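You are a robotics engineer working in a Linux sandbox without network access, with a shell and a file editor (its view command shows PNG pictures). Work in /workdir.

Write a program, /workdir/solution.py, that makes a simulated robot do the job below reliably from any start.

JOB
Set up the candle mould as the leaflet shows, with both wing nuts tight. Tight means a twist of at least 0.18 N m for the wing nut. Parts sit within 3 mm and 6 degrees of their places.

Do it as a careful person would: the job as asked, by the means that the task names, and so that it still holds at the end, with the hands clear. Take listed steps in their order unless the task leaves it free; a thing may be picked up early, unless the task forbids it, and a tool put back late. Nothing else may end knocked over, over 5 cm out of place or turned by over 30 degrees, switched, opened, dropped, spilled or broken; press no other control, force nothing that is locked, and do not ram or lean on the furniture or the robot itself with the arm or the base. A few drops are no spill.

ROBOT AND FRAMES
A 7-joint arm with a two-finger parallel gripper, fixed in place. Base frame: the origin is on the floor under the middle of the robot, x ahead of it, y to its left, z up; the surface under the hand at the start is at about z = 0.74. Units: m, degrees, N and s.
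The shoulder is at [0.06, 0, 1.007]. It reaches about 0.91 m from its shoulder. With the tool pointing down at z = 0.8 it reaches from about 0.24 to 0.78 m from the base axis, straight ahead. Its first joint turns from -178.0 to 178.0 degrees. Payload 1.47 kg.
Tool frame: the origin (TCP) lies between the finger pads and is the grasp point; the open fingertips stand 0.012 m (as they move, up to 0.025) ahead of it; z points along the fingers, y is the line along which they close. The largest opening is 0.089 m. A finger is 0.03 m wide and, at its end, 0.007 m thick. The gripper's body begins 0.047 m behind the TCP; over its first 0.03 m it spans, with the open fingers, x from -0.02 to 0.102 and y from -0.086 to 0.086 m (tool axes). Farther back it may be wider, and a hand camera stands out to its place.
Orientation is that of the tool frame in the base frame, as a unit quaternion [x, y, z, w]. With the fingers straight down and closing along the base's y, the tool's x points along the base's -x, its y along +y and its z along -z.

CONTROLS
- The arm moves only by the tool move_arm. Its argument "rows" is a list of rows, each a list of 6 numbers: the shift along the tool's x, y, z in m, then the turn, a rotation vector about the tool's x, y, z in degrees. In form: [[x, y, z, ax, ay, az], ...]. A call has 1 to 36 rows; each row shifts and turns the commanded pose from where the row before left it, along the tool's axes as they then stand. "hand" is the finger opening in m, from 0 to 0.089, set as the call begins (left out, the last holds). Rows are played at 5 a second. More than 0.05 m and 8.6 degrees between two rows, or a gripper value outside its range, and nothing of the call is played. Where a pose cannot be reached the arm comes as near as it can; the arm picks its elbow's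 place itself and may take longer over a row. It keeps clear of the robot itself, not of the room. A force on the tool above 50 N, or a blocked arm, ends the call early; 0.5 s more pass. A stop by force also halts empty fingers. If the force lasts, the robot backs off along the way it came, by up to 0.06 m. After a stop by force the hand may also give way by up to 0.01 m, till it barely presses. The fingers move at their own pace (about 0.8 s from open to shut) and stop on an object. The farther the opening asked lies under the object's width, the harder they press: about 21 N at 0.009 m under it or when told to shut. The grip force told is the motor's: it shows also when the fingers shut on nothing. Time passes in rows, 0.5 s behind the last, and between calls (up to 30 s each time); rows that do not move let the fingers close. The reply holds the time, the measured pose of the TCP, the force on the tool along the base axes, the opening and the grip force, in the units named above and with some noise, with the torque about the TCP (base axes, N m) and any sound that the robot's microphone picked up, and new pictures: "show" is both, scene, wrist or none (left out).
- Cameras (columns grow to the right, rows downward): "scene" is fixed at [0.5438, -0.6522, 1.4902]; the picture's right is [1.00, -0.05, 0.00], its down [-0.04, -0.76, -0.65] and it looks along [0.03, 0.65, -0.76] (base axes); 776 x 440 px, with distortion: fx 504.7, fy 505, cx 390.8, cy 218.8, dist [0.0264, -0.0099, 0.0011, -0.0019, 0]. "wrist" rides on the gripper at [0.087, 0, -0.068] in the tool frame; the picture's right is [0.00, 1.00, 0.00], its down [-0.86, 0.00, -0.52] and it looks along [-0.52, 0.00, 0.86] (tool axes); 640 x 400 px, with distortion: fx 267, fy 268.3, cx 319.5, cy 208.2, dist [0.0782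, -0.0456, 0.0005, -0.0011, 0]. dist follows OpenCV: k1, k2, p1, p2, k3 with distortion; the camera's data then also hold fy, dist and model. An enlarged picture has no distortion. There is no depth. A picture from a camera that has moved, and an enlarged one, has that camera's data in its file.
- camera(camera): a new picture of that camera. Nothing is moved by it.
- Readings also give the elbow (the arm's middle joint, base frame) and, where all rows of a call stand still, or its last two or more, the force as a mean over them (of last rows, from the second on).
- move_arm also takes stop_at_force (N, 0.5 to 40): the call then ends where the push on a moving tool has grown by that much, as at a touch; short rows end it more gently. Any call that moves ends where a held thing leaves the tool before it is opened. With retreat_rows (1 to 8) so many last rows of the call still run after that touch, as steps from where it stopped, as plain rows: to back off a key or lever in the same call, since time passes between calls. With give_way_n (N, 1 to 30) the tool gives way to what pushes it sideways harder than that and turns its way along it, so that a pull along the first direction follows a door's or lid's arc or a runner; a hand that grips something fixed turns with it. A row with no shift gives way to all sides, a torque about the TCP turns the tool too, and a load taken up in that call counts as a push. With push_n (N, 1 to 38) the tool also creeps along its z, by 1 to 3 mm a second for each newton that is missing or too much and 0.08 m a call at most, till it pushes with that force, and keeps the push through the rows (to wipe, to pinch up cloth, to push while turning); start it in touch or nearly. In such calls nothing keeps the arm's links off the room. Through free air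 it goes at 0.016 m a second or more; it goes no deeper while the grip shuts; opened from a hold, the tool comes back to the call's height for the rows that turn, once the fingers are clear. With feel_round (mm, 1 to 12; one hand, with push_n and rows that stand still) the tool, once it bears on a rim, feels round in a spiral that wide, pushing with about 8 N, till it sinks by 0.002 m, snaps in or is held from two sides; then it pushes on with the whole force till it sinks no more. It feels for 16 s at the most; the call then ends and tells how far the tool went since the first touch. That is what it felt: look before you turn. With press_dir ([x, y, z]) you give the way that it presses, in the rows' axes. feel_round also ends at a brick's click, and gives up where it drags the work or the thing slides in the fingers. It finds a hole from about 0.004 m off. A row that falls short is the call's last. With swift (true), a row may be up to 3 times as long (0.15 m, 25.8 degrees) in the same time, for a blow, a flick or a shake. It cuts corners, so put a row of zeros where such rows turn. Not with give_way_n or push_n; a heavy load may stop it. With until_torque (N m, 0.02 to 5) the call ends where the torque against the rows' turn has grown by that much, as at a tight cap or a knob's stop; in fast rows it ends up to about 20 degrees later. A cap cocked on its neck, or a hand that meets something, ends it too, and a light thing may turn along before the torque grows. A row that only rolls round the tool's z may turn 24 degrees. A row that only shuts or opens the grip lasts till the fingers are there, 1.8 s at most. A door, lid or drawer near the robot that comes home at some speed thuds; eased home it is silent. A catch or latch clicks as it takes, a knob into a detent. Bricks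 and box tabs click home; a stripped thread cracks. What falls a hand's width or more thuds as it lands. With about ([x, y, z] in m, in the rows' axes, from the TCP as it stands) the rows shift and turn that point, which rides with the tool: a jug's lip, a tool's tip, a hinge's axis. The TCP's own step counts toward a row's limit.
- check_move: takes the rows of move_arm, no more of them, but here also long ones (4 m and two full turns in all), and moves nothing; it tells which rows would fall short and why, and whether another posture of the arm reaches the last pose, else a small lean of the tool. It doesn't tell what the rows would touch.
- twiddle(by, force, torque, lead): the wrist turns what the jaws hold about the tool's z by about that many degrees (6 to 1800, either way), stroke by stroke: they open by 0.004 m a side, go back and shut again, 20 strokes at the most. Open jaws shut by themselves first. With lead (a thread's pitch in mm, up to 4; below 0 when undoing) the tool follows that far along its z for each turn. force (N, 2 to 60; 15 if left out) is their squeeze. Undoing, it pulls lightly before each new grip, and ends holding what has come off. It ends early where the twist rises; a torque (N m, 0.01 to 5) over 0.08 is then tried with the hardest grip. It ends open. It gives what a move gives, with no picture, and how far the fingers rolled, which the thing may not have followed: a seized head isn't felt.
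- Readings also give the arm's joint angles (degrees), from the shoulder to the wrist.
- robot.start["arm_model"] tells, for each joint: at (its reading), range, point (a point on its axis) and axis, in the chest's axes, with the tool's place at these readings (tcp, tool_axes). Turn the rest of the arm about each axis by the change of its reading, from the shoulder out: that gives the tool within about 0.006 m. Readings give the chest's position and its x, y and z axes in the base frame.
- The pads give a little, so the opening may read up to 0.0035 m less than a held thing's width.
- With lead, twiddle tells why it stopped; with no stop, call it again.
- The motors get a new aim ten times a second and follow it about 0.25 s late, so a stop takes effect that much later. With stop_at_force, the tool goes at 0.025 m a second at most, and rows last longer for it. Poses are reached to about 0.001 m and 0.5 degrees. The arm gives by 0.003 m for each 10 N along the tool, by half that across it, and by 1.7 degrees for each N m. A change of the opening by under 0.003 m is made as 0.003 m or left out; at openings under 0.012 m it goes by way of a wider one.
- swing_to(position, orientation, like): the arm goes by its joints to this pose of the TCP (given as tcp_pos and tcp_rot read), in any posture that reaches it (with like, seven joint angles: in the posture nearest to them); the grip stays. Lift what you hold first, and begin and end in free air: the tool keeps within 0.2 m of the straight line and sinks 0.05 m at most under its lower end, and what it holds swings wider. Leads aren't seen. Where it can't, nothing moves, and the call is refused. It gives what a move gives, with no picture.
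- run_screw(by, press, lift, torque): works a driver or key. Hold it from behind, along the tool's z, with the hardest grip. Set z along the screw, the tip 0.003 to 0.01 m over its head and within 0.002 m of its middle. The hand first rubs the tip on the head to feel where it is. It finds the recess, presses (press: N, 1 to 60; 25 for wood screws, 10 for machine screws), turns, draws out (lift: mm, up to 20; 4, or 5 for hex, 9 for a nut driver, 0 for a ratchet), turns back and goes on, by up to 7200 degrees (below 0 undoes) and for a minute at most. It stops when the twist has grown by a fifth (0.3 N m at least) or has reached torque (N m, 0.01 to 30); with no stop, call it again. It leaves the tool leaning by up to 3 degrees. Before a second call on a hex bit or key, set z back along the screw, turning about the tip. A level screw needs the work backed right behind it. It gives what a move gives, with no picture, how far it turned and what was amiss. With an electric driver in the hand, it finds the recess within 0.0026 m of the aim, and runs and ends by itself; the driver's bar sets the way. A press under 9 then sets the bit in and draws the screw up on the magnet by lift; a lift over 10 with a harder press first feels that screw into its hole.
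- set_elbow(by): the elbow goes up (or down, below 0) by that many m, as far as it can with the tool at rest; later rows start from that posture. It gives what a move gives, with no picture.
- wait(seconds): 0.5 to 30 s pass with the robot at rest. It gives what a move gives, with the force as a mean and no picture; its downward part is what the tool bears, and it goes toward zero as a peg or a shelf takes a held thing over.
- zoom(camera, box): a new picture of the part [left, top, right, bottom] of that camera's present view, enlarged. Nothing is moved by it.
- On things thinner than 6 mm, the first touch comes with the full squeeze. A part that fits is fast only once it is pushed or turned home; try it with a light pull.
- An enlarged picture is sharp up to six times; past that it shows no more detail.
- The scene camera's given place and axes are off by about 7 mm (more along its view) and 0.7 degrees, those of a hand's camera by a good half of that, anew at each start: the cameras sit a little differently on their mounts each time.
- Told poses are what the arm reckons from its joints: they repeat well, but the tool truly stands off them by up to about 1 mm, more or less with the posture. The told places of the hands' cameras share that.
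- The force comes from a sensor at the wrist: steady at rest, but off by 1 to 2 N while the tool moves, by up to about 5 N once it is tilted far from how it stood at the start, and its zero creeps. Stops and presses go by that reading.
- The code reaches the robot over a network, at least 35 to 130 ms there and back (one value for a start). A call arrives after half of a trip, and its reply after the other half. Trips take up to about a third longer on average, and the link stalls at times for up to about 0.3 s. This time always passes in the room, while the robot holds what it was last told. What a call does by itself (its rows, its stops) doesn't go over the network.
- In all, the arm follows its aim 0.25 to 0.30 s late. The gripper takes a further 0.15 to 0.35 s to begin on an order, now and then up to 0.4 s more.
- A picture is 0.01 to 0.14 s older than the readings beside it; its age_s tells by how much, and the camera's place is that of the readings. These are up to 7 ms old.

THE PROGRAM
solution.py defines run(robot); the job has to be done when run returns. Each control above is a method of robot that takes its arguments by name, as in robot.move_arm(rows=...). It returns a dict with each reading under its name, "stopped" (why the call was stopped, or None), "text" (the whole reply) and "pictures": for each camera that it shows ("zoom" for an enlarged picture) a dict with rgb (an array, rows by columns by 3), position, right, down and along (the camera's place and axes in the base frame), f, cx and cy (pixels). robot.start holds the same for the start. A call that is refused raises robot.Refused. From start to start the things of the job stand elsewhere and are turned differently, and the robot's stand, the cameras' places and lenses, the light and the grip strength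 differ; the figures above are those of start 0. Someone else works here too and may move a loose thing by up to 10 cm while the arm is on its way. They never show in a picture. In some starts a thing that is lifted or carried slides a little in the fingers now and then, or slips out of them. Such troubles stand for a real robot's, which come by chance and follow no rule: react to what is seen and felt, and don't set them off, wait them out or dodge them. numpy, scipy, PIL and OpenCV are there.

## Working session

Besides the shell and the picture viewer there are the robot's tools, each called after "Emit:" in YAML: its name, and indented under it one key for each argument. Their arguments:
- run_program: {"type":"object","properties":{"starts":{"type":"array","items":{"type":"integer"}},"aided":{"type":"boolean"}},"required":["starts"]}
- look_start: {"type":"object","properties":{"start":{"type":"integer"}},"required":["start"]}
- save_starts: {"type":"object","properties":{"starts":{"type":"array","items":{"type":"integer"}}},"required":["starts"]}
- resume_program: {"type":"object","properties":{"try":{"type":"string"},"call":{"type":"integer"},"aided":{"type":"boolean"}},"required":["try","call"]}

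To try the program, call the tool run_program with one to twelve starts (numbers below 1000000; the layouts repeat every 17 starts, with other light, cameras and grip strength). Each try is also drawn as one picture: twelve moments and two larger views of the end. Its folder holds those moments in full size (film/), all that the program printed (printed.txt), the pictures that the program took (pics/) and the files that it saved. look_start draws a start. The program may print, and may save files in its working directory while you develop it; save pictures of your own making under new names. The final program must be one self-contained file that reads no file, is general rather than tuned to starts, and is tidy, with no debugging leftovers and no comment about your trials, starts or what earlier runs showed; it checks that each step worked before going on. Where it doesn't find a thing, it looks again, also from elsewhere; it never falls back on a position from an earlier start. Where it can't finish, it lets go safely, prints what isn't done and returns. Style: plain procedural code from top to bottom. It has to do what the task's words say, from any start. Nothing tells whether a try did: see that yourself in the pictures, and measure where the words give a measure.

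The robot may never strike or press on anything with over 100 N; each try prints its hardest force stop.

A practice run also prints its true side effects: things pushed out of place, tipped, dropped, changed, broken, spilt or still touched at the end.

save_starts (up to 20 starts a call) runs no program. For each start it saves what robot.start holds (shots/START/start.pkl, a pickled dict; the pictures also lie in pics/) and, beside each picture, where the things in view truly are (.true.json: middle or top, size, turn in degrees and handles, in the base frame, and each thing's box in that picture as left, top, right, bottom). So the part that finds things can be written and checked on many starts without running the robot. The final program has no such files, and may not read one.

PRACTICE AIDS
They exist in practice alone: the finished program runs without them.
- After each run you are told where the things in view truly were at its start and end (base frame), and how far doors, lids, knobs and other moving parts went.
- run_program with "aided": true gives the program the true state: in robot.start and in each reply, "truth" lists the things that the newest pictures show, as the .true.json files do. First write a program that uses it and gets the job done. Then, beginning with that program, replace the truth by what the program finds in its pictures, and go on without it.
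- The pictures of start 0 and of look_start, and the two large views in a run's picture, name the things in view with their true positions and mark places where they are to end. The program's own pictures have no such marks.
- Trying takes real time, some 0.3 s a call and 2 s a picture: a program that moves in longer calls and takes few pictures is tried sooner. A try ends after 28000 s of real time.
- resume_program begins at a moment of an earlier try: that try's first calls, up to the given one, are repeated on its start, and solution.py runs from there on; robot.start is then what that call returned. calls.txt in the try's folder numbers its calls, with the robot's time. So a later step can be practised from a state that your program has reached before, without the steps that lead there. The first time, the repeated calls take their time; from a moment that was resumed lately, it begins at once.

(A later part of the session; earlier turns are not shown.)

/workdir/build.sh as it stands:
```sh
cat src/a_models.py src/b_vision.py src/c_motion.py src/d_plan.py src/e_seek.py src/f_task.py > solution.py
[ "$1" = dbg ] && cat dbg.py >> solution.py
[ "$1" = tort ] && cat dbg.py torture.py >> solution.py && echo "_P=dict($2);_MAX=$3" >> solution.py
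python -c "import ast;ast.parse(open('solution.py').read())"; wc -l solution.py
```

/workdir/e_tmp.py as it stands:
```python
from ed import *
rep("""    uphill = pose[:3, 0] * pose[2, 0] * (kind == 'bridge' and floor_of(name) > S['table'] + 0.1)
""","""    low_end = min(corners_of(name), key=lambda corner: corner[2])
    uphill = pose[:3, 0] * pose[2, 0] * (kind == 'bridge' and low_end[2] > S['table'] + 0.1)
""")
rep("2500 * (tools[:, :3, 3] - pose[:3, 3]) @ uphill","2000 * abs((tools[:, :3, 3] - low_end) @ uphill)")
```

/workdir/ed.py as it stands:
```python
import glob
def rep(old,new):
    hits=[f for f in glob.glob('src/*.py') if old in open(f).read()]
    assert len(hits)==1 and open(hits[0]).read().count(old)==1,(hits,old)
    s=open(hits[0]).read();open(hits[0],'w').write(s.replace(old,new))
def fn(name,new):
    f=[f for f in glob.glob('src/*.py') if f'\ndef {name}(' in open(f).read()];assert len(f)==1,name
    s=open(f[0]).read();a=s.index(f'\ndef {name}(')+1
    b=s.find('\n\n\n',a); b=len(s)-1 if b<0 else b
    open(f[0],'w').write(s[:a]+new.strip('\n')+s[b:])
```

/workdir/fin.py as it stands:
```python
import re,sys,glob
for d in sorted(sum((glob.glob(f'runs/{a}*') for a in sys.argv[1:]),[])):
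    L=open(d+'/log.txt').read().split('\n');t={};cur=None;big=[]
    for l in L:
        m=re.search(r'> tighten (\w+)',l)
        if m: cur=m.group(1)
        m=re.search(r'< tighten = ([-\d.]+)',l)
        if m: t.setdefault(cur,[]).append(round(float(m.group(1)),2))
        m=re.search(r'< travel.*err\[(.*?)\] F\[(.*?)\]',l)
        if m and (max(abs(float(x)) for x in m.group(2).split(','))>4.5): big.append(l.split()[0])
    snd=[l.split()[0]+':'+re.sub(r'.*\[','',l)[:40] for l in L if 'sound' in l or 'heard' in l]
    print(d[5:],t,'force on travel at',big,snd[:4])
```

```bash
cd /workdir && rm -f e_tmp.py && cp -r src src_043 && sh build.sh dbg && awk 'length>120' src/*.py | wc -l
df -h /workdir | tail -1
```

```text
1855 solution.py
0
/dev/vda        252G  3.9G   78G   5% /
```

Emit:
run_program:
  starts: [184,185,186,187,188,189,190,191,192]

```text
start 184: the program ran to its end; ended at 1016 s after 461 calls; force stops 0; side effects: none; picture: runs/043_start184/film.png
truly, at the start (base frame, m): round seal middle [0.58, -0.3, 0.752], turned -164.0 degrees; round mould tube middle [0.655, 0.342, 0.78], turned 164.0 degrees; wick pin middle [0.497, 0.195, 0.797], turned 61.0 degrees; square seal middle [0.489, 0.01, 0.752], turned -18.0 degrees; square mould tube middle [0.572, 0.183, 0.78], turned -168.0 degrees; wick pin middle [0.473, 0.152, 0.797], turned 61.0 degrees; six-sided seal middle [0.661, -0.261, 0.752], turned 36.0 degrees; six-sided mould tube middle [0.662, 0.189, 0.78], turned -120.0 degrees; wick pin middle [0.449, 0.108, 0.797], turned 61.0 degrees; wick bridge middle [0.716, -0.048, 0.747], turned -98.0 degrees; wing nut middle [0.367, -0.275, 0.748], turned -18.0 degrees; wing nut middle [0.491, -0.46, 0.748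], turned -151.0 degrees; mould base middle [0.605, -0.05, 0.81], turned -90.0 degrees
truly, at the end (base frame, m): round seal middle [0.605, 0.019, 0.767], turned 112.0 degrees; round mould tube middle [0.605, 0.019, 0.811], turned -143.0 degrees; wick pin middle [0.605, -0.118, 0.821], turned -45.0 degrees; square seal middle [0.605, -0.049, 0.767], turned 90.0 degrees; square mould tube middle [0.605, -0.049, 0.811], turned -90.0 degrees; wick pin middle [0.606, -0.049, 0.821], turned 30.0 degrees; six-sided seal middle [0.605, -0.117, 0.767], turned -150.0 degrees; six-sided mould tube middle [0.606, -0.118, 0.811], turned 150.0 degrees; wick pin middle [0.606, 0.019, 0.821], turned -20.0 degrees; wick bridge middle [0.606, -0.049, 0.858], turned 90.0 degrees; wing nut middle [0.605, 0.069, 0.875], turned -165.0 degrees; wing nut middle [0.605, -0.169, 0.875], turned 180.0 degrees; mould base middle [0.605, -0.05, 0.81], turned -90.0 degrees; pin block middle [0.473, 0.152, 0.748], turned -119.0 degrees
the mould is set up and both nuts are tight
calls 461 pics 107 cpu 210 time 1015.5 [] [2, 2]

start 185: the program ran to its end; ended at 974 s after 459 calls; force stops 0; side effects: none; picture: runs/043_start185/film.png
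truly, at the start (base frame, m): round seal middle [0.642, -0.325, 0.752], turned -39.0 degrees; round mould tube middle [0.501, 0.32, 0.78], turned 92.0 degrees; wick pin middle [0.582, 0.335, 0.797], turned 112.0 degrees; square seal middle [0.461, 0.001, 0.752], turned 13.0 degrees; square mould tube middle [0.437, 0.208, 0.78], turned 29.0 degrees; wick pin middle [0.601, 0.288, 0.797], turned 112.0 degrees; six-sided seal middle [0.504, -0.144, 0.752], turned -169.0 degrees; six-sided mould tube middle [0.723, 0.187, 0.78], turned 94.0 degrees; wick pin middle [0.62, 0.242, 0.797], turned 112.0 degrees; wick bridge middle [0.728, -0.01, 0.747], turned -89.0 degrees; wing nut middle [0.799, -0.071, 0.748], turned -49.0 degrees; wing nut middle [0.605, -0.246, 0.748], turned 45.0 degrees; pin block middle [0.601, 0.288, 0.748], turned -68.0 degrees; mould base middle [0.605, 0.05, 0.81], turned -90.0 degrees
truly, at the end (base frame, m): round seal middle [0.605, 0.118, 0.767], turned 58.0 degrees; round mould tube middle [0.606, 0.118, 0.811], turned 178.0 degrees; wick pin middle [0.605, -0.018, 0.821], turned -31.0 degrees; square seal middle [0.605, 0.05, 0.767], turned -90.0 degrees; square mould tube middle [0.605, 0.051, 0.811], turned 90.0 degrees; wick pin middle [0.605, 0.05, 0.821], turned 90.0 degrees; six-sided seal middle [0.605, -0.018, 0.767], turned -90.0 degrees; six-sided mould tube middle [0.605, -0.018, 0.811], turned -30.0 degrees; wick pin middle [0.605, 0.118, 0.821], turned 94.0 degrees; wick bridge middle [0.606, 0.05, 0.858], turned 90.0 degrees; wing nut middle [0.605, -0.069, 0.875], turned 86.0 degrees; wing nut middle [0.605, 0.169, 0.875], turned -128.0 degrees; mould base middle [0.605, 0.05, 0.81], turned -90.0 degrees; pin block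 middle [0.601, 0.288, 0.748], turned -68.0 degrees
the mould is set up and both nuts are tight
calls 459 pics 101 cpu 202 time 974.4 [] [2, 2]

start 186: the program ran to its end; ended at 1616 s after 644 calls; force stops 0; side effects: none; picture: runs/043_start186/film.png
truly, at the start (base frame, m): round seal middle [0.764, -0.012, 0.752], turned 136.0 degrees; round mould tube middle [0.782, 0.379, 0.78], turned 99.0 degrees; wick pin middle [0.612, 0.35, 0.797], turned 73.0 degrees; square seal middle [0.636, -0.338, 0.752], turned -86.0 degrees; square mould tube middle [0.572, 0.476, 0.78], turned 104.0 degrees; wick pin middle [0.598, 0.302, 0.797], turned 73.0 degrees; six-sided seal middle [0.661, -0.148, 0.752], turned -79.0 degrees; six-sided mould tube middle [0.759, 0.2, 0.78], turned -38.0 degrees; wick pin middle [0.583, 0.254, 0.797], turned 73.0 degrees; wick bridge middle [0.48, 0.103, 0.747], turned 100.0 degrees; wing nut middle [0.549, -0.121, 0.748], turned -151.0 degrees; wing nut middle [0.712, -0.225, 0.748], turned -110.0 degrees; mould base middle [0.605, 0.05, 0.81], turned -90.0 degrees; pin block middle [0.598, 0.302, 0.748], turned -107.0 degrees
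truly, at the end (base frame, m): round seal middle [0.605, 0.118, 0.767], turned -174.0 degrees; round mould tube middle [0.606, 0.119, 0.811], turned -143.0 degrees; wick pin middle [0.605, -0.018, 0.821], turned -30.0 degrees; square seal middle [0.605, 0.05, 0.767], turned -90.0 degrees; square mould tube middle [0.606, 0.05, 0.811], turned -180.0 degrees; wick pin middle [0.605, 0.05, 0.821], turned 30.0 degrees; six-sided seal middle [0.605, -0.018, 0.767], turned 30.0 degrees; six-sided mould tube middle [0.605, -0.018, 0.811], turned -150.0 degrees; wick pin middle [0.606, 0.119, 0.821], turned 95.0 degrees; wick bridge middle [0.606, 0.05, 0.858], turned 90.0 degrees; wing nut middle [0.605, 0.169, 0.875], turned -61.0 degrees; wing nut middle [0.605, -0.069, 0.875], turned 95.0 degrees; mould base middle [0.605, 0.05, 0.81], turned -90.0 degrees; pin block middle [0.598, 0.302, 0.748], turned -107.0 degrees
trying again: the square seal does not sit right
trying again: the second nut could not be lined up
trying again: the second nut could not be lined up
the mould is set up and both nuts are tight
calls 644 pics 177 cpu 521 time 1616.0 [] [2, 2]

start 187: the program ran to its end; ended at 919 s after 434 calls; force stops 0; side effects: none; picture: runs/043_start187/film.png
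truly, at the start (base frame, m): round seal middle [0.644, -0.338, 0.752], turned -49.0 degrees; round mould tube middle [0.863, 0.264, 0.78], turned -135.0 degrees; wick pin middle [0.536, 0.219, 0.797], turned 85.0 degrees; square seal middle [0.481, -0.086, 0.752], turned -27.0 degrees; square mould tube middle [0.599, 0.434, 0.78], turned 152.0 degrees; wick pin middle [0.531, 0.17, 0.797], turned 85.0 degrees; six-sided seal middle [0.705, -0.207, 0.752], turned 88.0 degrees; six-sided mould tube middle [0.673, 0.188, 0.78], turned 22.0 degrees; wick pin middle [0.527, 0.12, 0.797], turned 85.0 degrees; wick bridge middle [0.812, 0.023, 0.747], turned -100.0 degrees; wing nut middle [0.551, -0.304, 0.748], turned 125.0 degrees; wing nut middle [0.514, -0.195, 0.748], turned 124.0 degrees; pin block middle [0.531, 0.17, 0.748], turned -95.0 degrees
truly, at the end (base frame, m): round seal middle [0.655, 0.068, 0.767], turned 29.0 degrees; round mould tube middle [0.655, 0.068, 0.811], turned -129.0 degrees; wick pin middle [0.655, -0.067, 0.821], turned 1.0 degrees; square seal middle [0.655, 0.0, 0.767], turned 90.0 degrees; square mould tube middle [0.655, 0.0, 0.811], turned 180.0 degrees; wick pin middle [0.655, 0.0, 0.821], turned 41.0 degrees; six-sided seal middle [0.655, -0.067, 0.767], turned -90.0 degrees; six-sided mould tube middle [0.656, -0.067, 0.811], turned -150.0 degrees; wick pin middle [0.655, 0.068, 0.821], turned 120.0 degrees; wick bridge middle [0.655, 0.0, 0.858], turned 90.0 degrees; wing nut middle [0.655, 0.119, 0.874], turned 151.0 degrees; wing nut middle [0.655, -0.119, 0.875], turned 179.0 degrees; mould base middle [0.655, 0.0, 0.81], turned -90.0 degrees; pin block middle [0.531, 0.17, 0.748], turned -95.0 degrees
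the mould is set up and both nuts are tight
calls 434 pics 98 cpu 182 time 918.9 [] [2, 2]

start 188: the program ran to its end; ended at 1047 s after 469 calls; force stops 0; side effects: none; picture: runs/043_start188/film.png
truly, at the start (base frame, m): round seal middle [0.603, -0.346, 0.752], turned 78.0 degrees; round mould tube middle [0.768, 0.309, 0.78], turned 49.0 degrees; wick pin middle [0.465, 0.279, 0.797], turned 101.0 degrees; square seal middle [0.705, -0.014, 0.752], turned -145.0 degrees; square mould tube middle [0.655, 0.232, 0.78], turned -143.0 degrees; wick pin middle [0.474, 0.23, 0.797], turned 101.0 degrees; six-sided seal middle [0.68, -0.21, 0.752], turned 33.0 degrees; six-sided mould tube middle [0.429, 0.028, 0.78], turned -117.0 degrees; wick pin middle [0.484, 0.181, 0.797], turned 101.0 degrees; wick bridge middle [0.784, -0.008, 0.747], turned 96.0 degrees; wing nut middle [0.476, -0.126, 0.748], turned -33.0 degrees; wing nut middle [0.631, -0.483, 0.748], turned 148.0 degrees; mould base middle [0.605, 0.0, 0.81], turned -90.0 degrees; pin block middle [0.474, 0.23, 0.748], turned -79.0 degrees
truly, at the end (base frame, m): round seal middle [0.605, 0.068, 0.767], turned 168.0 degrees; round mould tube middle [0.606, 0.068, 0.811], turned 106.0 degrees; wick pin middle [0.605, -0.068, 0.821], turned -31.0 degrees; square seal middle [0.605, 0.0, 0.767], turned -90.0 degrees; square mould tube middle [0.605, 0.0, 0.811], turned 90.0 degrees; wick pin middle [0.605, 0.001, 0.821], turned 30.0 degrees; six-sided seal middle [0.605, -0.068, 0.767], turned -150.0 degrees; six-sided mould tube middle [0.605, -0.068, 0.811], turned -150.0 degrees; wick pin middle [0.605, 0.068, 0.821], turned 140.0 degrees; wick bridge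 middle [0.605, 0.0, 0.858], turned 90.0 degrees; wing nut middle [0.605, 0.119, 0.875], turned -49.0 degrees; wing nut middle [0.605, -0.119, 0.875], turned 39.0 degrees; mould base middle [0.605, 0.0, 0.81], turned -90.0 degrees; pin block middle [0.474, 0.23, 0.748], turned -79.0 degrees
the mould is set up and both nuts are tight
calls 469 pics 113 cpu 330 time 1046.8 [] [2, 2]

start 189: the program ran to its end; ended at 1062 s after 465 calls; force stops 0; side effects: none; picture: runs/043_start189/film.png
truly, at the start (base frame, m): round seal middle [0.66, -0.233, 0.752], turned -150.0 degrees; round mould tube middle [0.825, 0.422, 0.78], turned 16.0 degrees; wick pin middle [0.539, 0.357, 0.797], turned 68.0 degrees; square seal middle [0.456, -0.044, 0.752], turned 117.0 degrees; square mould tube middle [0.626, 0.333, 0.78], turned -46.0 degrees; wick pin middle [0.52, 0.311, 0.797], turned 68.0 degrees; six-sided seal middle [0.749, -0.189, 0.752], turned 31.0 degrees; six-sided mould tube middle [0.686, 0.5, 0.78], turned -7.0 degrees; wick pin middle [0.501, 0.265, 0.797], turned 68.0 degrees; wick bridge middle [0.725, -0.001, 0.747], turned 102.0 degrees; wing nut middle [0.593, -0.313, 0.748], turned 15.0 degrees; wing nut middle [0.556, -0.122, 0.748], turned -150.0 degrees; mould base middle [0.605, 0.05, 0.81], turned -90.0 degrees; pin block middle [0.52, 0.311, 0.748], turned -112.0 degrees
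truly, at the end (base frame, m): round seal middle [0.605, 0.119, 0.767], turned -72.0 degrees; round mould tube middle [0.606, 0.119, 0.811], turned -81.0 degrees; wick pin middle [0.605, -0.017, 0.821], turned -30.0 degrees; square seal middle [0.605, 0.051, 0.767], turned 90.0 degrees; square mould tube middle [0.606, 0.051, 0.811], turned 0.0 degrees; wick pin middle [0.605, 0.051, 0.821], turned 30.0 degrees; six-sided seal middle [0.605, -0.017, 0.767], turned 30.0 degrees; six-sided mould tube middle [0.605, -0.017, 0.811], turned -150.0 degrees; wick pin middle [0.606, 0.119, 0.821], turned 95.0 degrees; wick bridge middle [0.605, 0.05, 0.858], turned -90.0 degrees; wing nut middle [0.605, 0.169, 0.875], turned -16.0 degrees; wing nut middle [0.605, -0.069, 0.875], turned 107.0 degrees; mould base middle [0.605, 0.05, 0.81], turned -90.0 degrees; pin block middle [0.52, 0.311, 0.748], turned -113.0 degrees
the mould is set up and both nuts are tight
calls 465 pics 108 cpu 271 time 1061.7 [] [2, 2]

start 190: the program ran to its end; ended at 989 s after 464 calls; force stops 0; side effects: none; picture: runs/043_start190/film.png
truly, at the start (base frame, m): round seal middle [0.733, -0.488, 0.752], turned 70.0 degrees; round mould tube middle [0.759, 0.243, 0.78], turned 103.0 degrees; wick pin middle [0.678, 0.237, 0.797], turned 88.0 degrees; square seal middle [0.717, -0.268, 0.752], turned 108.0 degrees; square mould tube middle [0.626, 0.312, 0.78], turned -147.0 degrees; wick pin middle [0.677, 0.187, 0.797], turned 88.0 degrees; six-sided seal middle [0.586, -0.301, 0.752], turned -52.0 degrees; six-sided mould tube middle [0.382, 0.113, 0.78], turned 99.0 degrees; wick pin middle [0.675, 0.137, 0.797], turned 88.0 degrees; wick bridge middle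 [0.529, 0.017, 0.747], turned -89.0 degrees; wing nut middle [0.776, -0.065, 0.748], turned -71.0 degrees; wing nut middle [0.521, -0.388, 0.748], turned 79.0 degrees; mould base middle [0.605, -0.05, 0.81], turned -90.0 degrees
truly, at the end (base frame, m): round seal middle [0.605, 0.019, 0.767], turned 75.0 degrees; round mould tube middle [0.605, 0.019, 0.811], turned -179.0 degrees; wick pin middle [0.605, -0.117, 0.821], turned -30.0 degrees; square seal middle [0.605, -0.049, 0.767], turned 0.0 degrees; square mould tube middle [0.605, -0.05, 0.811], turned 90.0 degrees; wick pin middle [0.605, -0.049, 0.821], turned 31.0 degrees; six-sided seal middle [0.605, -0.118, 0.767], turned 90.0 degrees; six-sided mould tube middle [0.605, -0.118, 0.811], turned -89.0 degrees; wick pin middle [0.605, 0.018, 0.821], turned 131.0 degrees; wick bridge middle [0.604, -0.05, 0.858], turned 90.0 degrees; wing nut middle [0.604, 0.069, 0.874], turned 148.0 degrees; wing nut middle [0.605, -0.169, 0.875], turned 172.0 degrees; mould base middle [0.605, -0.05, 0.81], turned -90.0 degrees; pin block middle [0.677, 0.187, 0.748], turned -92.0 degrees
the mould is set up and both nuts are tight
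calls 464 pics 106 cpu 187 time 989.1 [] [2, 2]

start 191: the program ran to its end; ended at 1236 s after 564 calls; force stops 0; side effects: none; picture: runs/043_start191/film.png
truly, at the start (base frame, m): round seal middle [0.44, -0.236, 0.752], turned -113.0 degrees; round mould tube middle [0.532, 0.248, 0.78], turned 70.0 degrees; wick pin middle [0.611, 0.335, 0.797], turned 119.0 degrees; square seal middle [0.533, -0.359, 0.752], turned -99.0 degrees; square mould tube middle [0.405, 0.252, 0.78], turned 11.0 degrees; wick pin middle [0.636, 0.292, 0.797], turned 119.0 degrees; six-sided seal middle [0.755, -0.416, 0.752], turned 28.0 degrees; six-sided mould tube middle [0.748, 0.174, 0.78], turned -177.0 degrees; wick pin middle [0.661, 0.248, 0.797], turned 119.0 degrees; wick bridge middle [0.746, -0.169, 0.747], turned -100.0 degrees; wing nut middle [0.751, 0.071, 0.748], turned -175.0 degrees; wing nut middle [0.669, -0.229, 0.748], turned -115.0 degrees
truly, at the end (base frame, m): round seal middle [0.605, 0.118, 0.767], turned -162.0 degrees; round mould tube middle [0.605, 0.118, 0.811], turned 125.0 degrees; wick pin middle [0.605, -0.017, 0.821], turned 31.0 degrees; square seal middle [0.605, 0.051, 0.767], turned 180.0 degrees; square mould tube middle [0.605, 0.051, 0.811], turned 90.0 degrees; wick pin middle [0.606, 0.051, 0.821], turned 150.0 degrees; six-sided seal middle [0.605, -0.018, 0.767], turned 30.0 degrees; six-sided mould tube middle [0.605, -0.018, 0.811], turned 90.0 degrees; wick pin middle [0.606, 0.118, 0.821], turned -141.0 degrees; wick bridge middle [0.605, 0.05, 0.858], turned 90.0 degrees; wing nut middle [0.605, -0.069, 0.875], turned -164.0 degrees; wing nut middle [0.605, 0.169, 0.874], turned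 -12.0 degrees; mould base middle [0.605, 0.05, 0.81], turned -90.0 degrees; pin block middle [0.636, 0.292, 0.748], turned -60.0 degrees
trying again: the six-sided seal slipped out of the fingers
trying again: the first nut slipped out of the fingers
the mould is set up and both nuts are tight
calls 564 pics 137 cpu 296 time 1236.2 [] [2, 2]

start 192: the program ran to its end; ended at 946 s after 463 calls; force stops 0; side effects: none; picture: runs/043_start192/film.png
truly, at the start (base frame, m): round seal middle [0.692, -0.303, 0.752], turned 72.0 degrees; round mould tube middle [0.755, 0.113, 0.78], turned 118.0 degrees; wick pin middle [0.454, 0.257, 0.797], turned 114.0 degrees; square seal middle [0.592, -0.465, 0.752], turned -159.0 degrees; square mould tube middle [0.736, 0.263, 0.78], turned -39.0 degrees; wick pin middle [0.474, 0.211, 0.797], turned 114.0 degrees; six-sided seal middle [0.499, -0.134, 0.752], turned 174.0 degrees; six-sided mould tube middle [0.709, -0.138, 0.78], turned 70.0 degrees; wick pin middle [0.494, 0.165, 0.797], turned 114.0 degrees; wick bridge middle [0.807, -0.174, 0.747], turned -87.0 degrees; wing nut middle [0.492, -0.276, 0.748], turned 138.0 degrees; wing nut middle [0.621, -0.248, 0.748], turned -152.0 degrees; pin block middle [0.474, 0.211, 0.748], turned -66.0 degrees; mould base middle [0.605, -0.05, 0.81], turned -90.0 degrees
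truly, at the end (base frame, m): round seal middle [0.605, 0.018, 0.767], turned 168.0 degrees; round mould tube middle [0.605, 0.018, 0.811], turned -154.0 degrees; wick pin middle [0.605, -0.118, 0.821], turned -45.0 degrees; square seal middle [0.605, -0.05, 0.767], turned -180.0 degrees; square mould tube middle [0.605, -0.05, 0.811], turned 180.0 degrees; wick pin middle [0.605, -0.05, 0.821], turned 39.0 degrees; six-sided seal middle [0.605, -0.118, 0.767], turned 30.0 degrees; six-sided mould tube middle [0.605, -0.118, 0.811], turned -30.0 degrees; wick pin middle [0.605, 0.018, 0.821], turned 26.0 degrees; wick bridge middle [0.605, -0.049, 0.858], turned -90.0 degrees; wing nut middle [0.604, 0.069, 0.875], turned -90.0 degrees; wing nut middle [0.605, -0.169, 0.875], turned 125.0 degrees; mould base middle [0.605, -0.05, 0.81], turned -90.0 degrees; pin block middle [0.474, 0.211, 0.748], turned -66.0 degrees
the mould is set up and both nuts are tight
calls 463 pics 103 cpu 180 time 945.9 [] [2, 2]
```

```bash
cd /workdir && python3 fin.py 043; grep -n "PRINT trying" runs/043_start186/log.txt | cut -c1-150; grep -c "!!" runs/043_start*/log.txt; grep -h "!!" runs/043_start*/log.txt | sed 's/^ *[0-9]* *[0-9.]* *//; s/row [0-9]*/row N/g' | cut -c1-110 | sort | uniq -c
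```

```text
043_start184 {'second': [0.0, 0.29, 0.56], 'first': [0.0, 0.0, 0.0, 0.0, 0.0, 0.62, 0.71]} force on travel at [] []
043_start185 {'second': [0.0, 0.0, 0.61, 0.17, 0.66], 'first': [0.0, 0.3, 0.14, 0.37]} force on travel at [] []
043_start186 {'first': [0.0, 0.0, 0.26, 0.3], 'second': [0.0, 0.0, 0.49, 0.3]} force on travel at [] []
043_start187 {'second': [0.42, 0.64], 'first': [0.0, 0.7, 0.7]} force on travel at [] []
043_start188 {'first': [0.0, 0.49, 0.29], 'second': [0.0, 0.67, 0.76]} force on travel at [] []
043_start189 {'second': [0.0, 0.32, 0.59], 'first': [0.0, 0.29, 0.56]} force on travel at [] []
043_start190 {'second': [0.0, 0.22, 0.63, 0.64], 'first': [0.0, 0.69, 0.7]} force on travel at [] []
043_start191 {'first': [0.0, 0.0, 0.0, 0.17, 0.23, 0.46], 'second': [0.0, 0.47, 0.34]} force on travel at [] ["102:'heard: thud', 'stopped in row 15: the h", "341:'heard: thud', 'stopped in row 9: the he"]
043_start192 {'second': [0.0, 0.7, 0.72], 'first': [0.32, -0.02, 0.65]} force on travel at [] []
66:  60  137.7  PRINT trying again: the square seal does not sit right
393: 345  864.0  PRINT trying again: the second nut could not be lined up
440: 393 1019.3  PRINT trying again: the second nut could not be lined up
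runs/043_start184/log.txt:4
runs/043_start185/log.txt:7
runs/043_start186/log.txt:5
runs/043_start187/log.txt:5
runs/043_start188/log.txt:4
runs/043_start189/log.txt:4
runs/043_start190/log.txt:6
runs/043_start191/log.txt:7
runs/043_start192/log.txt:6
      3 !! None ['out of reach, approached as far as the arm can: row N']
      2 !! stopped in row N: the held thing left the tool; the commanded pose is now the measured one ['heard: thud', 
     43 !! stopped in row N: the torque grew by the amount asked; the commanded pose is now the measured one []
```

View /workdir/runs/043_start186/film.png

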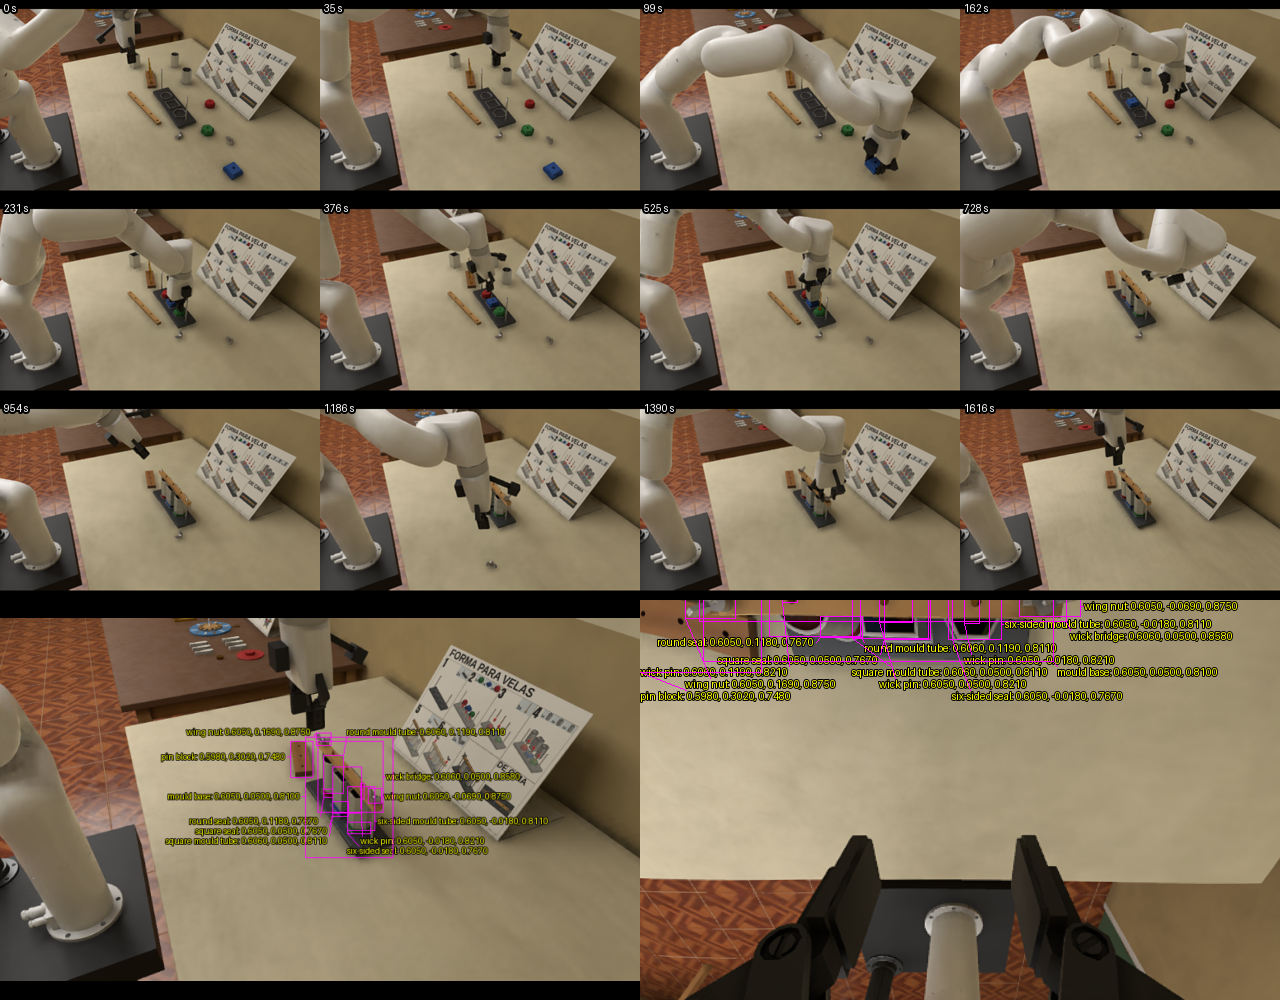

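```bash
cd /workdir && awk '/> tighten/{f=1} f' runs/043_start186/log.txt | grep -v "travel\|refresh\|elbow\|centre_on\|> see_nut" | cut -c1-200 | tail -50; grep -n "_log('tq'" dbg.py | cut -c250-420
```

```text
 590 1512.8    < sink 0.0200 5 0.0040 = False z902.5 err[-0.3 -0.8  1. ] F[-0.4, -0.7, 1.2] w0.0179 g0.0 J[18, 22, -1, 98, 0, 59, -51]
 591 1514.4    < set_hand 0.0000 = None z902.7 err[-0.3 -0.8  1.2] F[-0.9, -0.8, 1.6] w0.004 g21.4 J[18, 22, -1, 98, 0, 59, -51]
 592 1514.4    tq [0.06, -0.09, 0.21] [-1.8, 1.9, 1.4] 0.004 68.2
 593 1523.6    < set_hand 0.0200 = None z903.0 err[ 0.3 -0.7  1.8] F[-0.5, -0.7, 1.0] w0.02 g0.1 J[32, 23, -18, 98, 8, 59, 68]
 594 1524.9  < tighten = 0.0000 
 596 1528.6  < see_nut = [-141.6138 0.0008] pic172 share 0.76 d[-0.1  0.  -0.1] r[0. 0. 0.] T[605.4 -69.  865.6] tilt0.1 yaw44.4
 596 1528.6  > tighten second nut -141.6138
 599 1534.0    < sink 0.0200 5 0.0040 = False z901.9 err[0.1 0.4 0.3] F[-0.7, -0.7, 1.1] w0.0179 g0.0 J[5, 19, -14, 103, 5, 57, -55]
 600 1535.4    < set_hand 0.0000 = None z902.9 err[0.  0.5 1.3] F[-1.4, -0.3, 1.2] w0.004 g21.0 J[5, 19, -14, 103, 5, 58, -55]
 601 1535.4    tq [0.07, -0.06, 0.16] [-1.7, -1.7, 4.1] 0.004 64.5
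 602 1544.7    < set_hand 0.0200 = None z902.0 err[0.1 0.6 0.7] F[-0.6, -0.6, 1.0] w0.02 g0.1 J[20, 21, -30, 103, 12, 58, 64]
 603 1545.9  < tighten = 0.0000 
 605 1548.8  < see_nut = [-17.6755 -0.0000] pic173 share 0.79 d[-0.1  0.  -0.1] r[ 0.   0.1 -0.1] T[605.1 -69.1 864.9] tilt0.2 yaw-79.5
 605 1548.8  > tighten second nut -17.6755
 608 1554.8    < sink 0.0200 5 0.0040 = False z902.3 err[0.3 0.4 0.5] F[-0.7, -0.8, 1.0] w0.0179 g0.1 J[0, 18, -8, 103, 3, 57, -109]
 609 1556.2    < set_hand 0.0000 = None z902.9 err[-0.1  0.1  1.1] F[-1.2, -0.2, 2.4] w0.004 g21.5 J[0, 18, -9, 103, 3, 57, -109]
 610 1556.2    !! stopped in row 3: the torque grew by the amount asked; the commanded pose is now the measured one []
 610 1556.2    tq [0.19, -0.05, -0.05] [0.2, -0.4, 1.1] 0.004 -107.8
 611 1557.2    tq [0.08, -0.07, 0.51] [-0.5, -1.3, 1.8] 0.0044 -106.7
 612 1559.9    < set_hand 0.0200 = None z903.0 err[-0.1  0.   0.1] F[-0.6, -0.5, 0.8] w0.02 g0.0 J[1, 18, -9, 103, 3, 57, -105]
 613 1561.1  < tighten = 0.4900 
 615 1565.6  < see_nut = [-16.4281 0.0001] pic174 share 0.75 d[-0. -0. -0.] r[-0.1  0.1  0.5] T[604.8 168.9 864.6] tilt0.3 yaw-56.4
 615 1565.6  > tighten first nut -16.4281
 618 1571.5    < sink 0.0200 5 0.0040 = False z901.1 err[ 0.   0.3 -0.3] F[-0.6, -0.8, 0.7] w0.0179 g0.1 J[14, 22, 2, 98, -1, 59, -105]
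 619 1573.2    < set_hand 0.0000 = None z901.4 err[0.1 0.5 0. ] F[-0.3, -0.2, 1.0] w0.0056 g21.7 J[14, 22, 2, 98, -1, 59, -105]
 620 1573.2    !! stopped in row 4: the torque grew by the amount asked; the commanded pose is now the measured one []
 620 1573.2    tq [0.08, -0.11, 0.01] [-0.6, -0.5, 1.1] 0.0056 -100.3
 621 1574.4    tq [0.08, -0.12, 0.27] [-0.8, -0.8, 1.1] 0.006 -99.1
 622 1577.1    < set_hand 0.0200 = None z901.4 err[0. 0. 0.] F[-0.9, -0.8, 1.0] w0.02 g0.1 J[15, 22, 2, 98, -1, 59, -98]
 623 1578.3  < tighten = 0.2600 
 625 1582.0  < see_nut = [-14.6008 0.0001] pic175 share 0.76 d[-0. -0.  0.] r[-0.1  0.   0.5] T[604.8 168.8 864.7] tilt0.4 yaw-58.2
 625 1582.0  > tighten first nut -14.6008
 628 1588.3    < sink 0.0200 5 0.0040 = False z900.7 err[-0.3  0.3 -0.5] F[-0.8, -0.5, 1.3] w0.0179 g0.1 J[15, 22, 2, 98, -1, 59, -103]
 629 1589.7    < set_hand 0.0000 = None z900.7 err[-0.1  0.3 -0.5] F[-0.5, -0.5, 1.3] w0.0056 g22.2 J[15, 22, 2, 98, -1, 59, -103]
 630 1589.7    !! stopped in row 4: the torque grew by the amount asked; the commanded pose is now the measured one []
 630 1589.7    tq [0.04, -0.09, 0.0] [-0.6, -0.3, 1.2] 0.0056 -98.1
 631 1591.0    tq [0.02, -0.13, 0.32] [-0.9, -0.6, 1.2] 0.006 -96.6
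 632 1593.6    < set_hand 0.0200 = None z900.7 err[0.  0.1 0. ] F[-0.9, -0.2, 1.3] w0.02 g0.1 J[15, 22, 1, 98, 0, 59, -96]
 633 1594.9  < tighten = 0.3000 
 635 1599.2  < see_nut = [-16.3995 0.0001] pic176 share 0.80 d[-0.  0.  0.] r[0.  0.1 0. ] T[605.2 -68.9 865.2] tilt0.3 yaw-80.8
 635 1599.2  > tighten second nut -16.3995
 638 1605.7    < sink 0.0200 5 0.0040 = False z901.7 err[-0.3 -0.2 -0.1] F[-1.0, -0.5, 1.1] w0.0179 g0.0 J[0, 18, -8, 104, 3, 57, -108]
 639 1607.1    < set_hand 0.0000 = None z902.8 err[ 0.  -0.2  1. ] F[-0.7, -0.2, 3.6] w0.004 g20.9 J[0, 18, -8, 104, 3, 57, -108]
 640 1607.1    !! stopped in row 3: the torque grew by the amount asked; the commanded pose is now the measured one []
 640 1607.1    tq [0.2, -0.08, -0.39] [-0.1, -0.1, 1.2] 0.0044 -105.2
 641 1608.2    tq [0.03, -0.13, 0.3] [-0.7, -0.5, 1.8] 0.004 -104.3
 642 1610.9    < set_hand 0.0200 = None z902.9 err[0. 0. 0.] F[-0.6, -0.2, 1.3] w0.02 g0.0 J[0, 18, -9, 104, 3, 57, -104]
 643 1612.1  < tighten = 0.3000 
 644 1616.0  PRINT the mould is set up and both nuts are tight
 644 1616.0  PRINT calls 644 pics 177 cpu 521 time 1616.0 [] [2, 2]
'torque'], r['ft_force'], r['gripper_width'], r['joint angles'][6])
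```

```bash
cd /workdir && sed -n 40,72p runs/043_start186/log.txt | cut -c1-200; echo ...; sed -n 345,442p runs/043_start186/log.txt | grep -v "travel\|elbow" | cut -c1-210
```

```text
  44  109.1    refresh base pic19 share 0.82 d[-0.1  0.1 -0.1] r[-0.  0.  0.] T[605.   50.1 739.7] tilt0.0 yaw-89.9 NOW [605.   50.1 739.7]
  46  112.6    stop 4 stopped in row 6: the force on the tool changed by as much as was asked; the commanded pose now lies on the row's line, as far along as the tool got
  46  114.3    < sink 0.0112 4 0.0015 = True z785.0 err[0.3 0.2 0. ] F[-0.1, 0.3, 0.3] w0.0445 g21.3 J[14, 29, -10, 110, 7, 40, 0]
  47  114.3    < measure_load pic20 False = True pic20 share 0.80 d[0. 0. 0.] r[ 0. -0. -0.] T[605.5  50.4 758.9] tilt0.5 yaw-0.2 held [-0.2  0.2 26.1] vs plan [-0.2  0.2  0.2] [-0.1  0.  -0. ]
  48  117.4    < set_hand 0.0620 = None z785.0 err[0.3 0.2 0. ] F[-0.4, 0.0, 0.2] w0.0616 g0.0 J[14, 29, -10, 110, 7, 40, 0]
  50  118.9  refresh base pic21 share 0.85 d[-0.   0.1 -0.4] r[-0.  0. -0.] T[605.   50.2 739.3] tilt0.0 yaw-90.0 NOW [605.   50.2 739.3]
  50  118.9  refresh square seal pic21 share 0.79 d[ 0.1  0.5 -0.1] r[ 0.2  0.1 -0.3] T[605.   50.7 758.7] tilt0.3 yaw-0.3 NOW [605.   50.7 758.7]
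  50  118.9  refresh square seal pic21 share 0.79 d[ 0.  0. -0.] r[ 0. -0. -0.] T[605.   50.7 758.7] tilt0.3 yaw-0.3 NOW [605.   50.7 758.7]
  50  118.9  < look_over square seal = True [0.0005 0.0044 0.2819]
  50  118.9  > press square seal 22
  52  121.0    stop 4 stopped in row 7: the force on the tool changed by as much as was asked; the commanded pose now lies on the row's line, as far along as the tool got
  52  123.1    < sink 0.0200 4 0.0030 = True z807.4 err[0.1 0.2 0. ] F[-0.1, 0.1, -0.1] w0.0 g18.6 J[15, 26, -10, 109, 6, 44, 1]
  56  128.0  refresh base pic22 share 0.86 d[-0.1 -0.1  0.2] r[0. 0. 0.] T[604.9  50.1 739.5] tilt0.0 yaw-89.9 NOW [604.9  50.1 739.5]
  56  128.0  refresh square seal pic22 share 0.59 d[1.8 0.2 2.1] r[ 0.8  2.4 -0.1] T[606.8  50.8 760.9] tilt2.8 yaw-0.3 NOW [606.8  50.8 760.9]
  56  128.0  refresh square seal pic22 share 0.54 d[ 0.5 -0.1  1.1] r[-0.6 -0.1  0.2] T[607.3  50.8 762. ] tilt2.5 yaw-0.1 NOW [607.3  50.8 762. ]
  56  128.0  < look_over square seal = True [0.0025 0.0076 2.5056]
  57  133.1  < travel T[601.3 -29.1 888.6] tilt150.0 yaw85.3 = None z889.3 err[-0.1 -0.5  0.6] F[-0.5, -0.1, 0.2] w0.036 g0.0 J[-15, 22, 1, 103, 32, 63, -116]
  58  133.1  refresh base pic23 share 0.92 d[0.  0.1 0.2] r[-0.  0.  0.] T[604.9  50.2 739.6] tilt0.0 yaw-89.9 NOW [604.9  50.2 739.6]
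  58  133.1  refresh square seal pic23 share 0.68 d[-1.7 -2.3  1.6] r[-1.9 -0.4  0.4] T[605.6  48.5 763.8] tilt2.5 yaw0.2 NOW [605.6  48.5 763.8]
  58  133.1  refresh square seal pic23 share 0.68 d[-0. -0.  0.] r[-0.1  0.1  0. ] T[605.6  48.5 763.8] tilt2.6 yaw0.2 NOW [605.6  48.5 763.8]
  58  133.1  < look_over square seal = True [0.0018 0.0091 2.5870]
  59  137.7  < travel T[570.1  45.6 910.8] tilt170.0 yaw5.1 = None z911.8 err[-0.4  0.2  0.8] F[-0.4, 0.2, -0.2] w0.036 g0.0 J[8, 4, -3, 123, 0, 41, 0]
  60  137.7  refresh base pic24 share 0.92 d[ 0.3 -0.3  0. ] r[-0.  0. -0.] T[605.2  49.9 739.7] tilt0.1 yaw-89.9 NOW [605.2  49.9 739.7]
  60  137.7  refresh square seal pic24 share 0.71 d[1.  0.  3.1] r[ 0.8 -2.9  0. ] T[606.9  48.3 767. ] tilt1.0 yaw0.2 NOW [606.9  48.3 767. ]
  60  137.7  refresh square seal pic24 share 0.70 d[0.  0.  0.5] r[ 0.4 -0.  -0. ] T[606.9  48.3 767.4] tilt0.8 yaw0.1 NOW [606.9  48.3 767.4]
  60  137.7  < look_over square seal = True [0.0024 0.0127 0.8417]
  60  137.7  PRINT trying again: the square seal does not sit right
  61  142.7  < travel T[593.5 -90.3 972.6] tilt135.0 yaw85.2 = None z972.9 err[ 0.1 -0.5  0.3] F[-0.2, 0.2, 0.0] w0.036 g0.1 J[-24, 24, -3, 90, 42, 87, -123]
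  63  150.6  < travel T[568.3 185.7 972.6] tilt135.0 yaw-74.8 = None z973.0 err[-0.7 -0.2  0.3] F[-0.3, -0.1, -0.1] w0.036 g0.1 J[52, 25, -19, 92, -34, 82, 118]
  64  150.6  refresh base pic26 share 0.80 d[-0.3  0.3  0. ] r[ 0. -0.  0.] T[604.9  50.2 739.7] tilt0.0 yaw-89.9 NOW [604.9  50.2 739.7]
  64  150.6  > pick round seal {'width': 0.046, 'cost': 0.55, 'total': 4.582}final>seat
  65  161.7    < travel T[763.5 -12.2 816.9] tilt175.0 yaw12.5 = None z816.8 err[-1.   0.1 -0. ] F[-0.3, 0.0, 0.2] w0.062 g0.1 J[-3, 53, 3, 63, -1, 58, -13]
  66  161.7    refresh round seal pic27 share 0.86 d[-0.5 -0.5  0.1] r[-0.   0.1  0.3] T[764.3 -12.4 739.8] tilt0.1 yaw-2.1 NOW [764.3 -12.4 739.8]
...
 296  704.8    < sink 0.0100 2.5000 0.0010 [   0.    0. 1000.] = True z766.7 err[ 0.  -0.4  0. ] F[0.0, -0.1, 1.2] w0.0504 g0.0 J[-15, 45, -4, 92, 6, 22, -2]
 297  706.4    < set_hand 0.0280 = None z768.1 err[-0.1 -0.8  1.4] F[0.5, -0.8, 3.1] w0.04 g23.0 J[-15, 45, -4, 92, 6, 22, -2]
 298  708.5  < pick = True 
 298  708.5  > insert second nut T[119.   0. 131.] tilt0.0 yaw-105.0
 300  714.2    < measure_load pic98 = True pic98 share 0.78 d[-0.  -0.2 -0.1] r[-0.2  0.2 -0.9] T[605.7 -69.7 910.3] tilt1.7 yaw162.6 held [ 5.3 -0.4 22.7] vs plan [ 0.1 -0.4 -0.3] [ 0.7  1.9 -0. ]
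 300  714.2    refresh base pic98 share 0.26 d[-0.5  0.2  0. ] r[-0.  -0.  -0.2] T[604.3  48.2 739.8] tilt0.1 yaw-89.8 NOW [604.8  50.  739.8]
 300  714.2    refresh base pic98 share 0.26 d[-0.5  0.2  0. ] r[-0.  -0.  -0.2] T[604.3  48.2 739.8] tilt0.1 yaw-89.8 NOW [604.8  50.  739.8]
 300  714.2    > seek base
 309  743.7      < hints [pic99 pic100 pic101 pic102] base arr = [[604.9  50.3 810.7] [606.9 134.  739.7] [624.9  82.  739.7] [604.9  16.  739.7]] 
 313  757.2      refresh base pic104 share 0.78 d[-0.1 -0.1 -0.3] r[-0.2  0.2  0. ] T[604.3  50.5 739.4] tilt0.2 yaw-89.9 NOW [604.3  50.5 739.4]
 313  757.2      < inspect base [604.9  50.3 810.7] = True pic104 share 0.78 d[-0.1 -0.1 -0.3] r[-0.2  0.2  0. ] T[604.3  50.5 739.4] tilt0.2 yaw-89.9 -> T[604.3  50.5 739.4] tilt0.2 yaw-89.9 TRUE 
 315  767.7    < measure_load pic105 = True pic105 share 0.77 d[-0.1 -0.1 -0. ] r[ 0.1  0.1 -0.2] T[604.8 -68.  910.5] tilt0.3 yaw164.9 held [ 5.3 -0.2 22.6] vs plan [ 0.1 -0.2 -0.4] [0.8 1.7 0.3]
 315  767.7    refresh base pic105 share 0.33 d[-0.6  0.2 -0.1] r[-0.  -0.  -0.1] T[603.8  48.8 739.4] tilt0.2 yaw-90.0 NOW [604.3  50.5 739.4]
 315  767.7    refresh base pic105 share 0.33 d[-0.6  0.2 -0.1] r[-0.  -0.  -0.1] T[603.8  48.8 739.4] tilt0.2 yaw-90.0 NOW [604.3  50.5 739.4]
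 315  767.7    > seek base
 324  795.5      < hints [pic106 pic107 pic108 pic109] base arr = [[604.9  50.4 810.7] [606.5 134.7 739.7] [604.5  16.7 739.7] [626.5  82.7 739.7]] 
 329  809.8      refresh base pic111 share 0.77 d[-0.1 -0.  -0.7] r[-0.1  0.1  0. ] T[604.2  50.4 739. ] tilt0.2 yaw-89.9 NOW [604.2  50.4 739. ]
 329  809.8      < inspect base [604.9  50.4 810.7] = True pic111 share 0.77 d[-0.1 -0.  -0.7] r[-0.1  0.1  0. ] T[604.2  50.4 739. ] tilt0.2 yaw-89.9 -> T[604.2  50.4 739. ] tilt0.2 yaw-89.9 TRUE 
 331  820.8    < measure_load pic112 = True pic112 share 0.78 d[-0.  0.  0.] r[ 0.1  0.  -0.2] T[604.7 -68.1 909.8] tilt0.2 yaw164.7 held [ 5.1 -0.  22.5] vs plan [-0.2 -0.  -0.4] [1.1 1.5 0.5]
 331  820.8    refresh base pic112 share 0.26 d[-0.4 -0.   0.2] r[-0.  -0.  -0.1] T[603.8  48.4 739.2] tilt0.2 yaw-90.0 NOW [604.2  50.4 739. ]
 331  820.8    refresh base pic112 share 0.26 d[-0.4 -0.   0.2] r[-0.  -0.  -0.1] T[603.8  48.4 739.2] tilt0.2 yaw-90.0 NOW [604.2  50.4 739. ]
 331  820.8    > seek base
 340  849.2      < hints [pic113 pic114 pic115 pic116] base arr = [[605.1  50.2 810.7] [608.3 134.6 739.7] [604.3  16.6 739.7] [626.3  80.6 739.7]] 
 345  864.0      refresh base pic118 share 0.78 d[-0.1  0.  -0.2] r[-0.2  0.2  0. ] T[604.3  50.3 739.5] tilt0.3 yaw-89.9 NOW [604.3  50.3 739.5]
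 345  864.0      < inspect base [605.1  50.2 810.7] = True pic118 share 0.78 d[-0.1  0.  -0.2] r[-0.2  0.2  0. ] T[604.3  50.3 739.5] tilt0.3 yaw-89.9 -> T[604.3  50.3 739.5] tilt0.3 yaw-89.9 TRUE 
 345  864.0  PRINT trying again: the second nut could not be lined up
 345  864.0  > insert second nut T[119.   0. 131.] tilt0.0 yaw-105.0
 347  875.2    < measure_load pic119 = True pic119 share 0.77 d[-0. -0. -0.] r[ 0.1  0.  -0.1] T[604.8 -68.  910.7] tilt0.3 yaw165.0 held [ 4.9  0.  22.4] vs plan [-0.4  0.  -0.6] [1.2 1.2 0.7]
 347  875.2    refresh base pic119 share 0.37 d[-0.8  0.2  0. ] r[-0.  -0.  -0.1] T[603.5  48.6 739.5] tilt0.3 yaw-90.0 NOW [604.3  50.3 739.5]
 347  875.2    refresh base pic119 share 0.37 d[-0.8  0.2  0. ] r[-0.  -0.  -0.1] T[603.5  48.6 739.5] tilt0.3 yaw-90.0 NOW [604.3  50.3 739.5]
 347  875.2    > seek base
 356  902.7      < hints [pic120 pic121 pic122 pic123] base arr = [[604.9  50.5 810.7] [606.6 134.6 739.7] [626.6  82.6 739.7] [604.6  16.6 739.7]] 
 361  915.8      refresh base pic125 share 0.78 d[-0.1 -0.  -0.2] r[-0.2  0.2  0. ] T[604.3  50.5 739.5] tilt0.3 yaw-89.9 NOW [604.3  50.5 739.5]
 361  915.8      < inspect base [604.9  50.5 810.7] = True pic125 share 0.78 d[-0.1 -0.  -0.2] r[-0.2  0.2  0. ] T[604.3  50.5 739.5] tilt0.3 yaw-89.9 -> T[604.3  50.5 739.5] tilt0.3 yaw-89.9 TRUE 
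 363  926.4    < measure_load pic126 = True pic126 share 0.76 d[ 0. -0.  0.] r[-0.  -0.1  0.1] T[605.2 -67.5 910.9] tilt0.1 yaw164.9 held [ 5.1 -0.3 22.5] vs plan [-0.1 -0.3 -0.5] [1.4 1.2 0.6]
 363  926.4    refresh base pic126 share 0.30 d[-0.4  0.2 -0.1] r[ 0.  -0.  -0.1] T[603.9  48.7 739.4] tilt0.3 yaw-90.0 NOW [604.3  50.5 739.5]
 363  926.4    refresh base pic126 share 0.30 d[-0.4  0.2 -0.1] r[ 0.  -0.  -0.1] T[603.9  48.7 739.4] tilt0.3 yaw-90.0 NOW [604.3  50.5 739.5]
 363  926.4    > seek base
 372  953.5      < hints [pic127 pic128 pic129 pic130] base arr = [[605.1  50.3 810.7] [606.5 134.8 739.7] [604.5  18.8 739.7] [626.5  82.8 739.7]] 
 377  966.8      refresh base pic132 share 0.76 d[-0.1 -0.1 -0.2] r[-0.1  0.2  0. ] T[604.3  50.5 739.5] tilt0.2 yaw-89.9 NOW [604.3  50.5 739.5]
 377  966.8      < inspect base [605.1  50.3 810.7] = True pic132 share 0.76 d[-0.1 -0.1 -0.2] r[-0.1  0.2  0. ] T[604.3  50.5 739.5] tilt0.2 yaw-89.9 -> T[604.3  50.5 739.5] tilt0.2 yaw-89.9 TRUE 
 379  977.2    < measure_load pic133 = True pic133 share 0.80 d[-0.  0. -0.] r[ 0.  0. -0.] T[604.4 -67.9 911.3] tilt0.3 yaw165.7 held [ 5.3  0.2 22.5] vs plan [-0.   0.2 -0.4] [1.1 1.1 0.5]
 379  977.2    refresh base pic133 share 0.34 d[-0.8  0.2  0.1] r[-0.  -0.  -0.1] T[603.4  48.7 739.5] tilt0.2 yaw-90.0 NOW [604.3  50.5 739.5]
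 379  977.2    refresh base pic133 share 0.34 d[-0.8  0.2  0.1] r[-0.  -0.  -0.1] T[603.4  48.7 739.5] tilt0.2 yaw-90.0 NOW [604.3  50.5 739.5]
 379  977.2    > seek base
 388 1004.7      < hints [pic134 pic135 pic136 pic137] base arr = [[605.1  50.4 810.7] [606.5 134.6 739.7] [604.5  16.6 739.7] [626.5  82.6 739.7]] 
 393 1019.3      refresh base pic139 share 0.78 d[-0.  -0.  -0.5] r[-0.1  0.1  0. ] T[604.4  50.3 739.2] tilt0.1 yaw-90.0 NOW [604.4  50.3 739.2]
 393 1019.3      < inspect base [605.1  50.4 810.7] = True pic139 share 0.78 d[-0.  -0.  -0.5] r[-0.1  0.1  0. ] T[604.4  50.3 739.2] tilt0.1 yaw-90.0 -> T[604.4  50.3 739.2] tilt0.1 yaw-90.0 TRUE 
 393 1019.3  PRINT trying again: the second nut could not be lined up
 393 1019.3  > put_aside
 393 1019.3    > set_down T[ 426.4 -278.3  747.7] tilt90.0 yaw144.0
```

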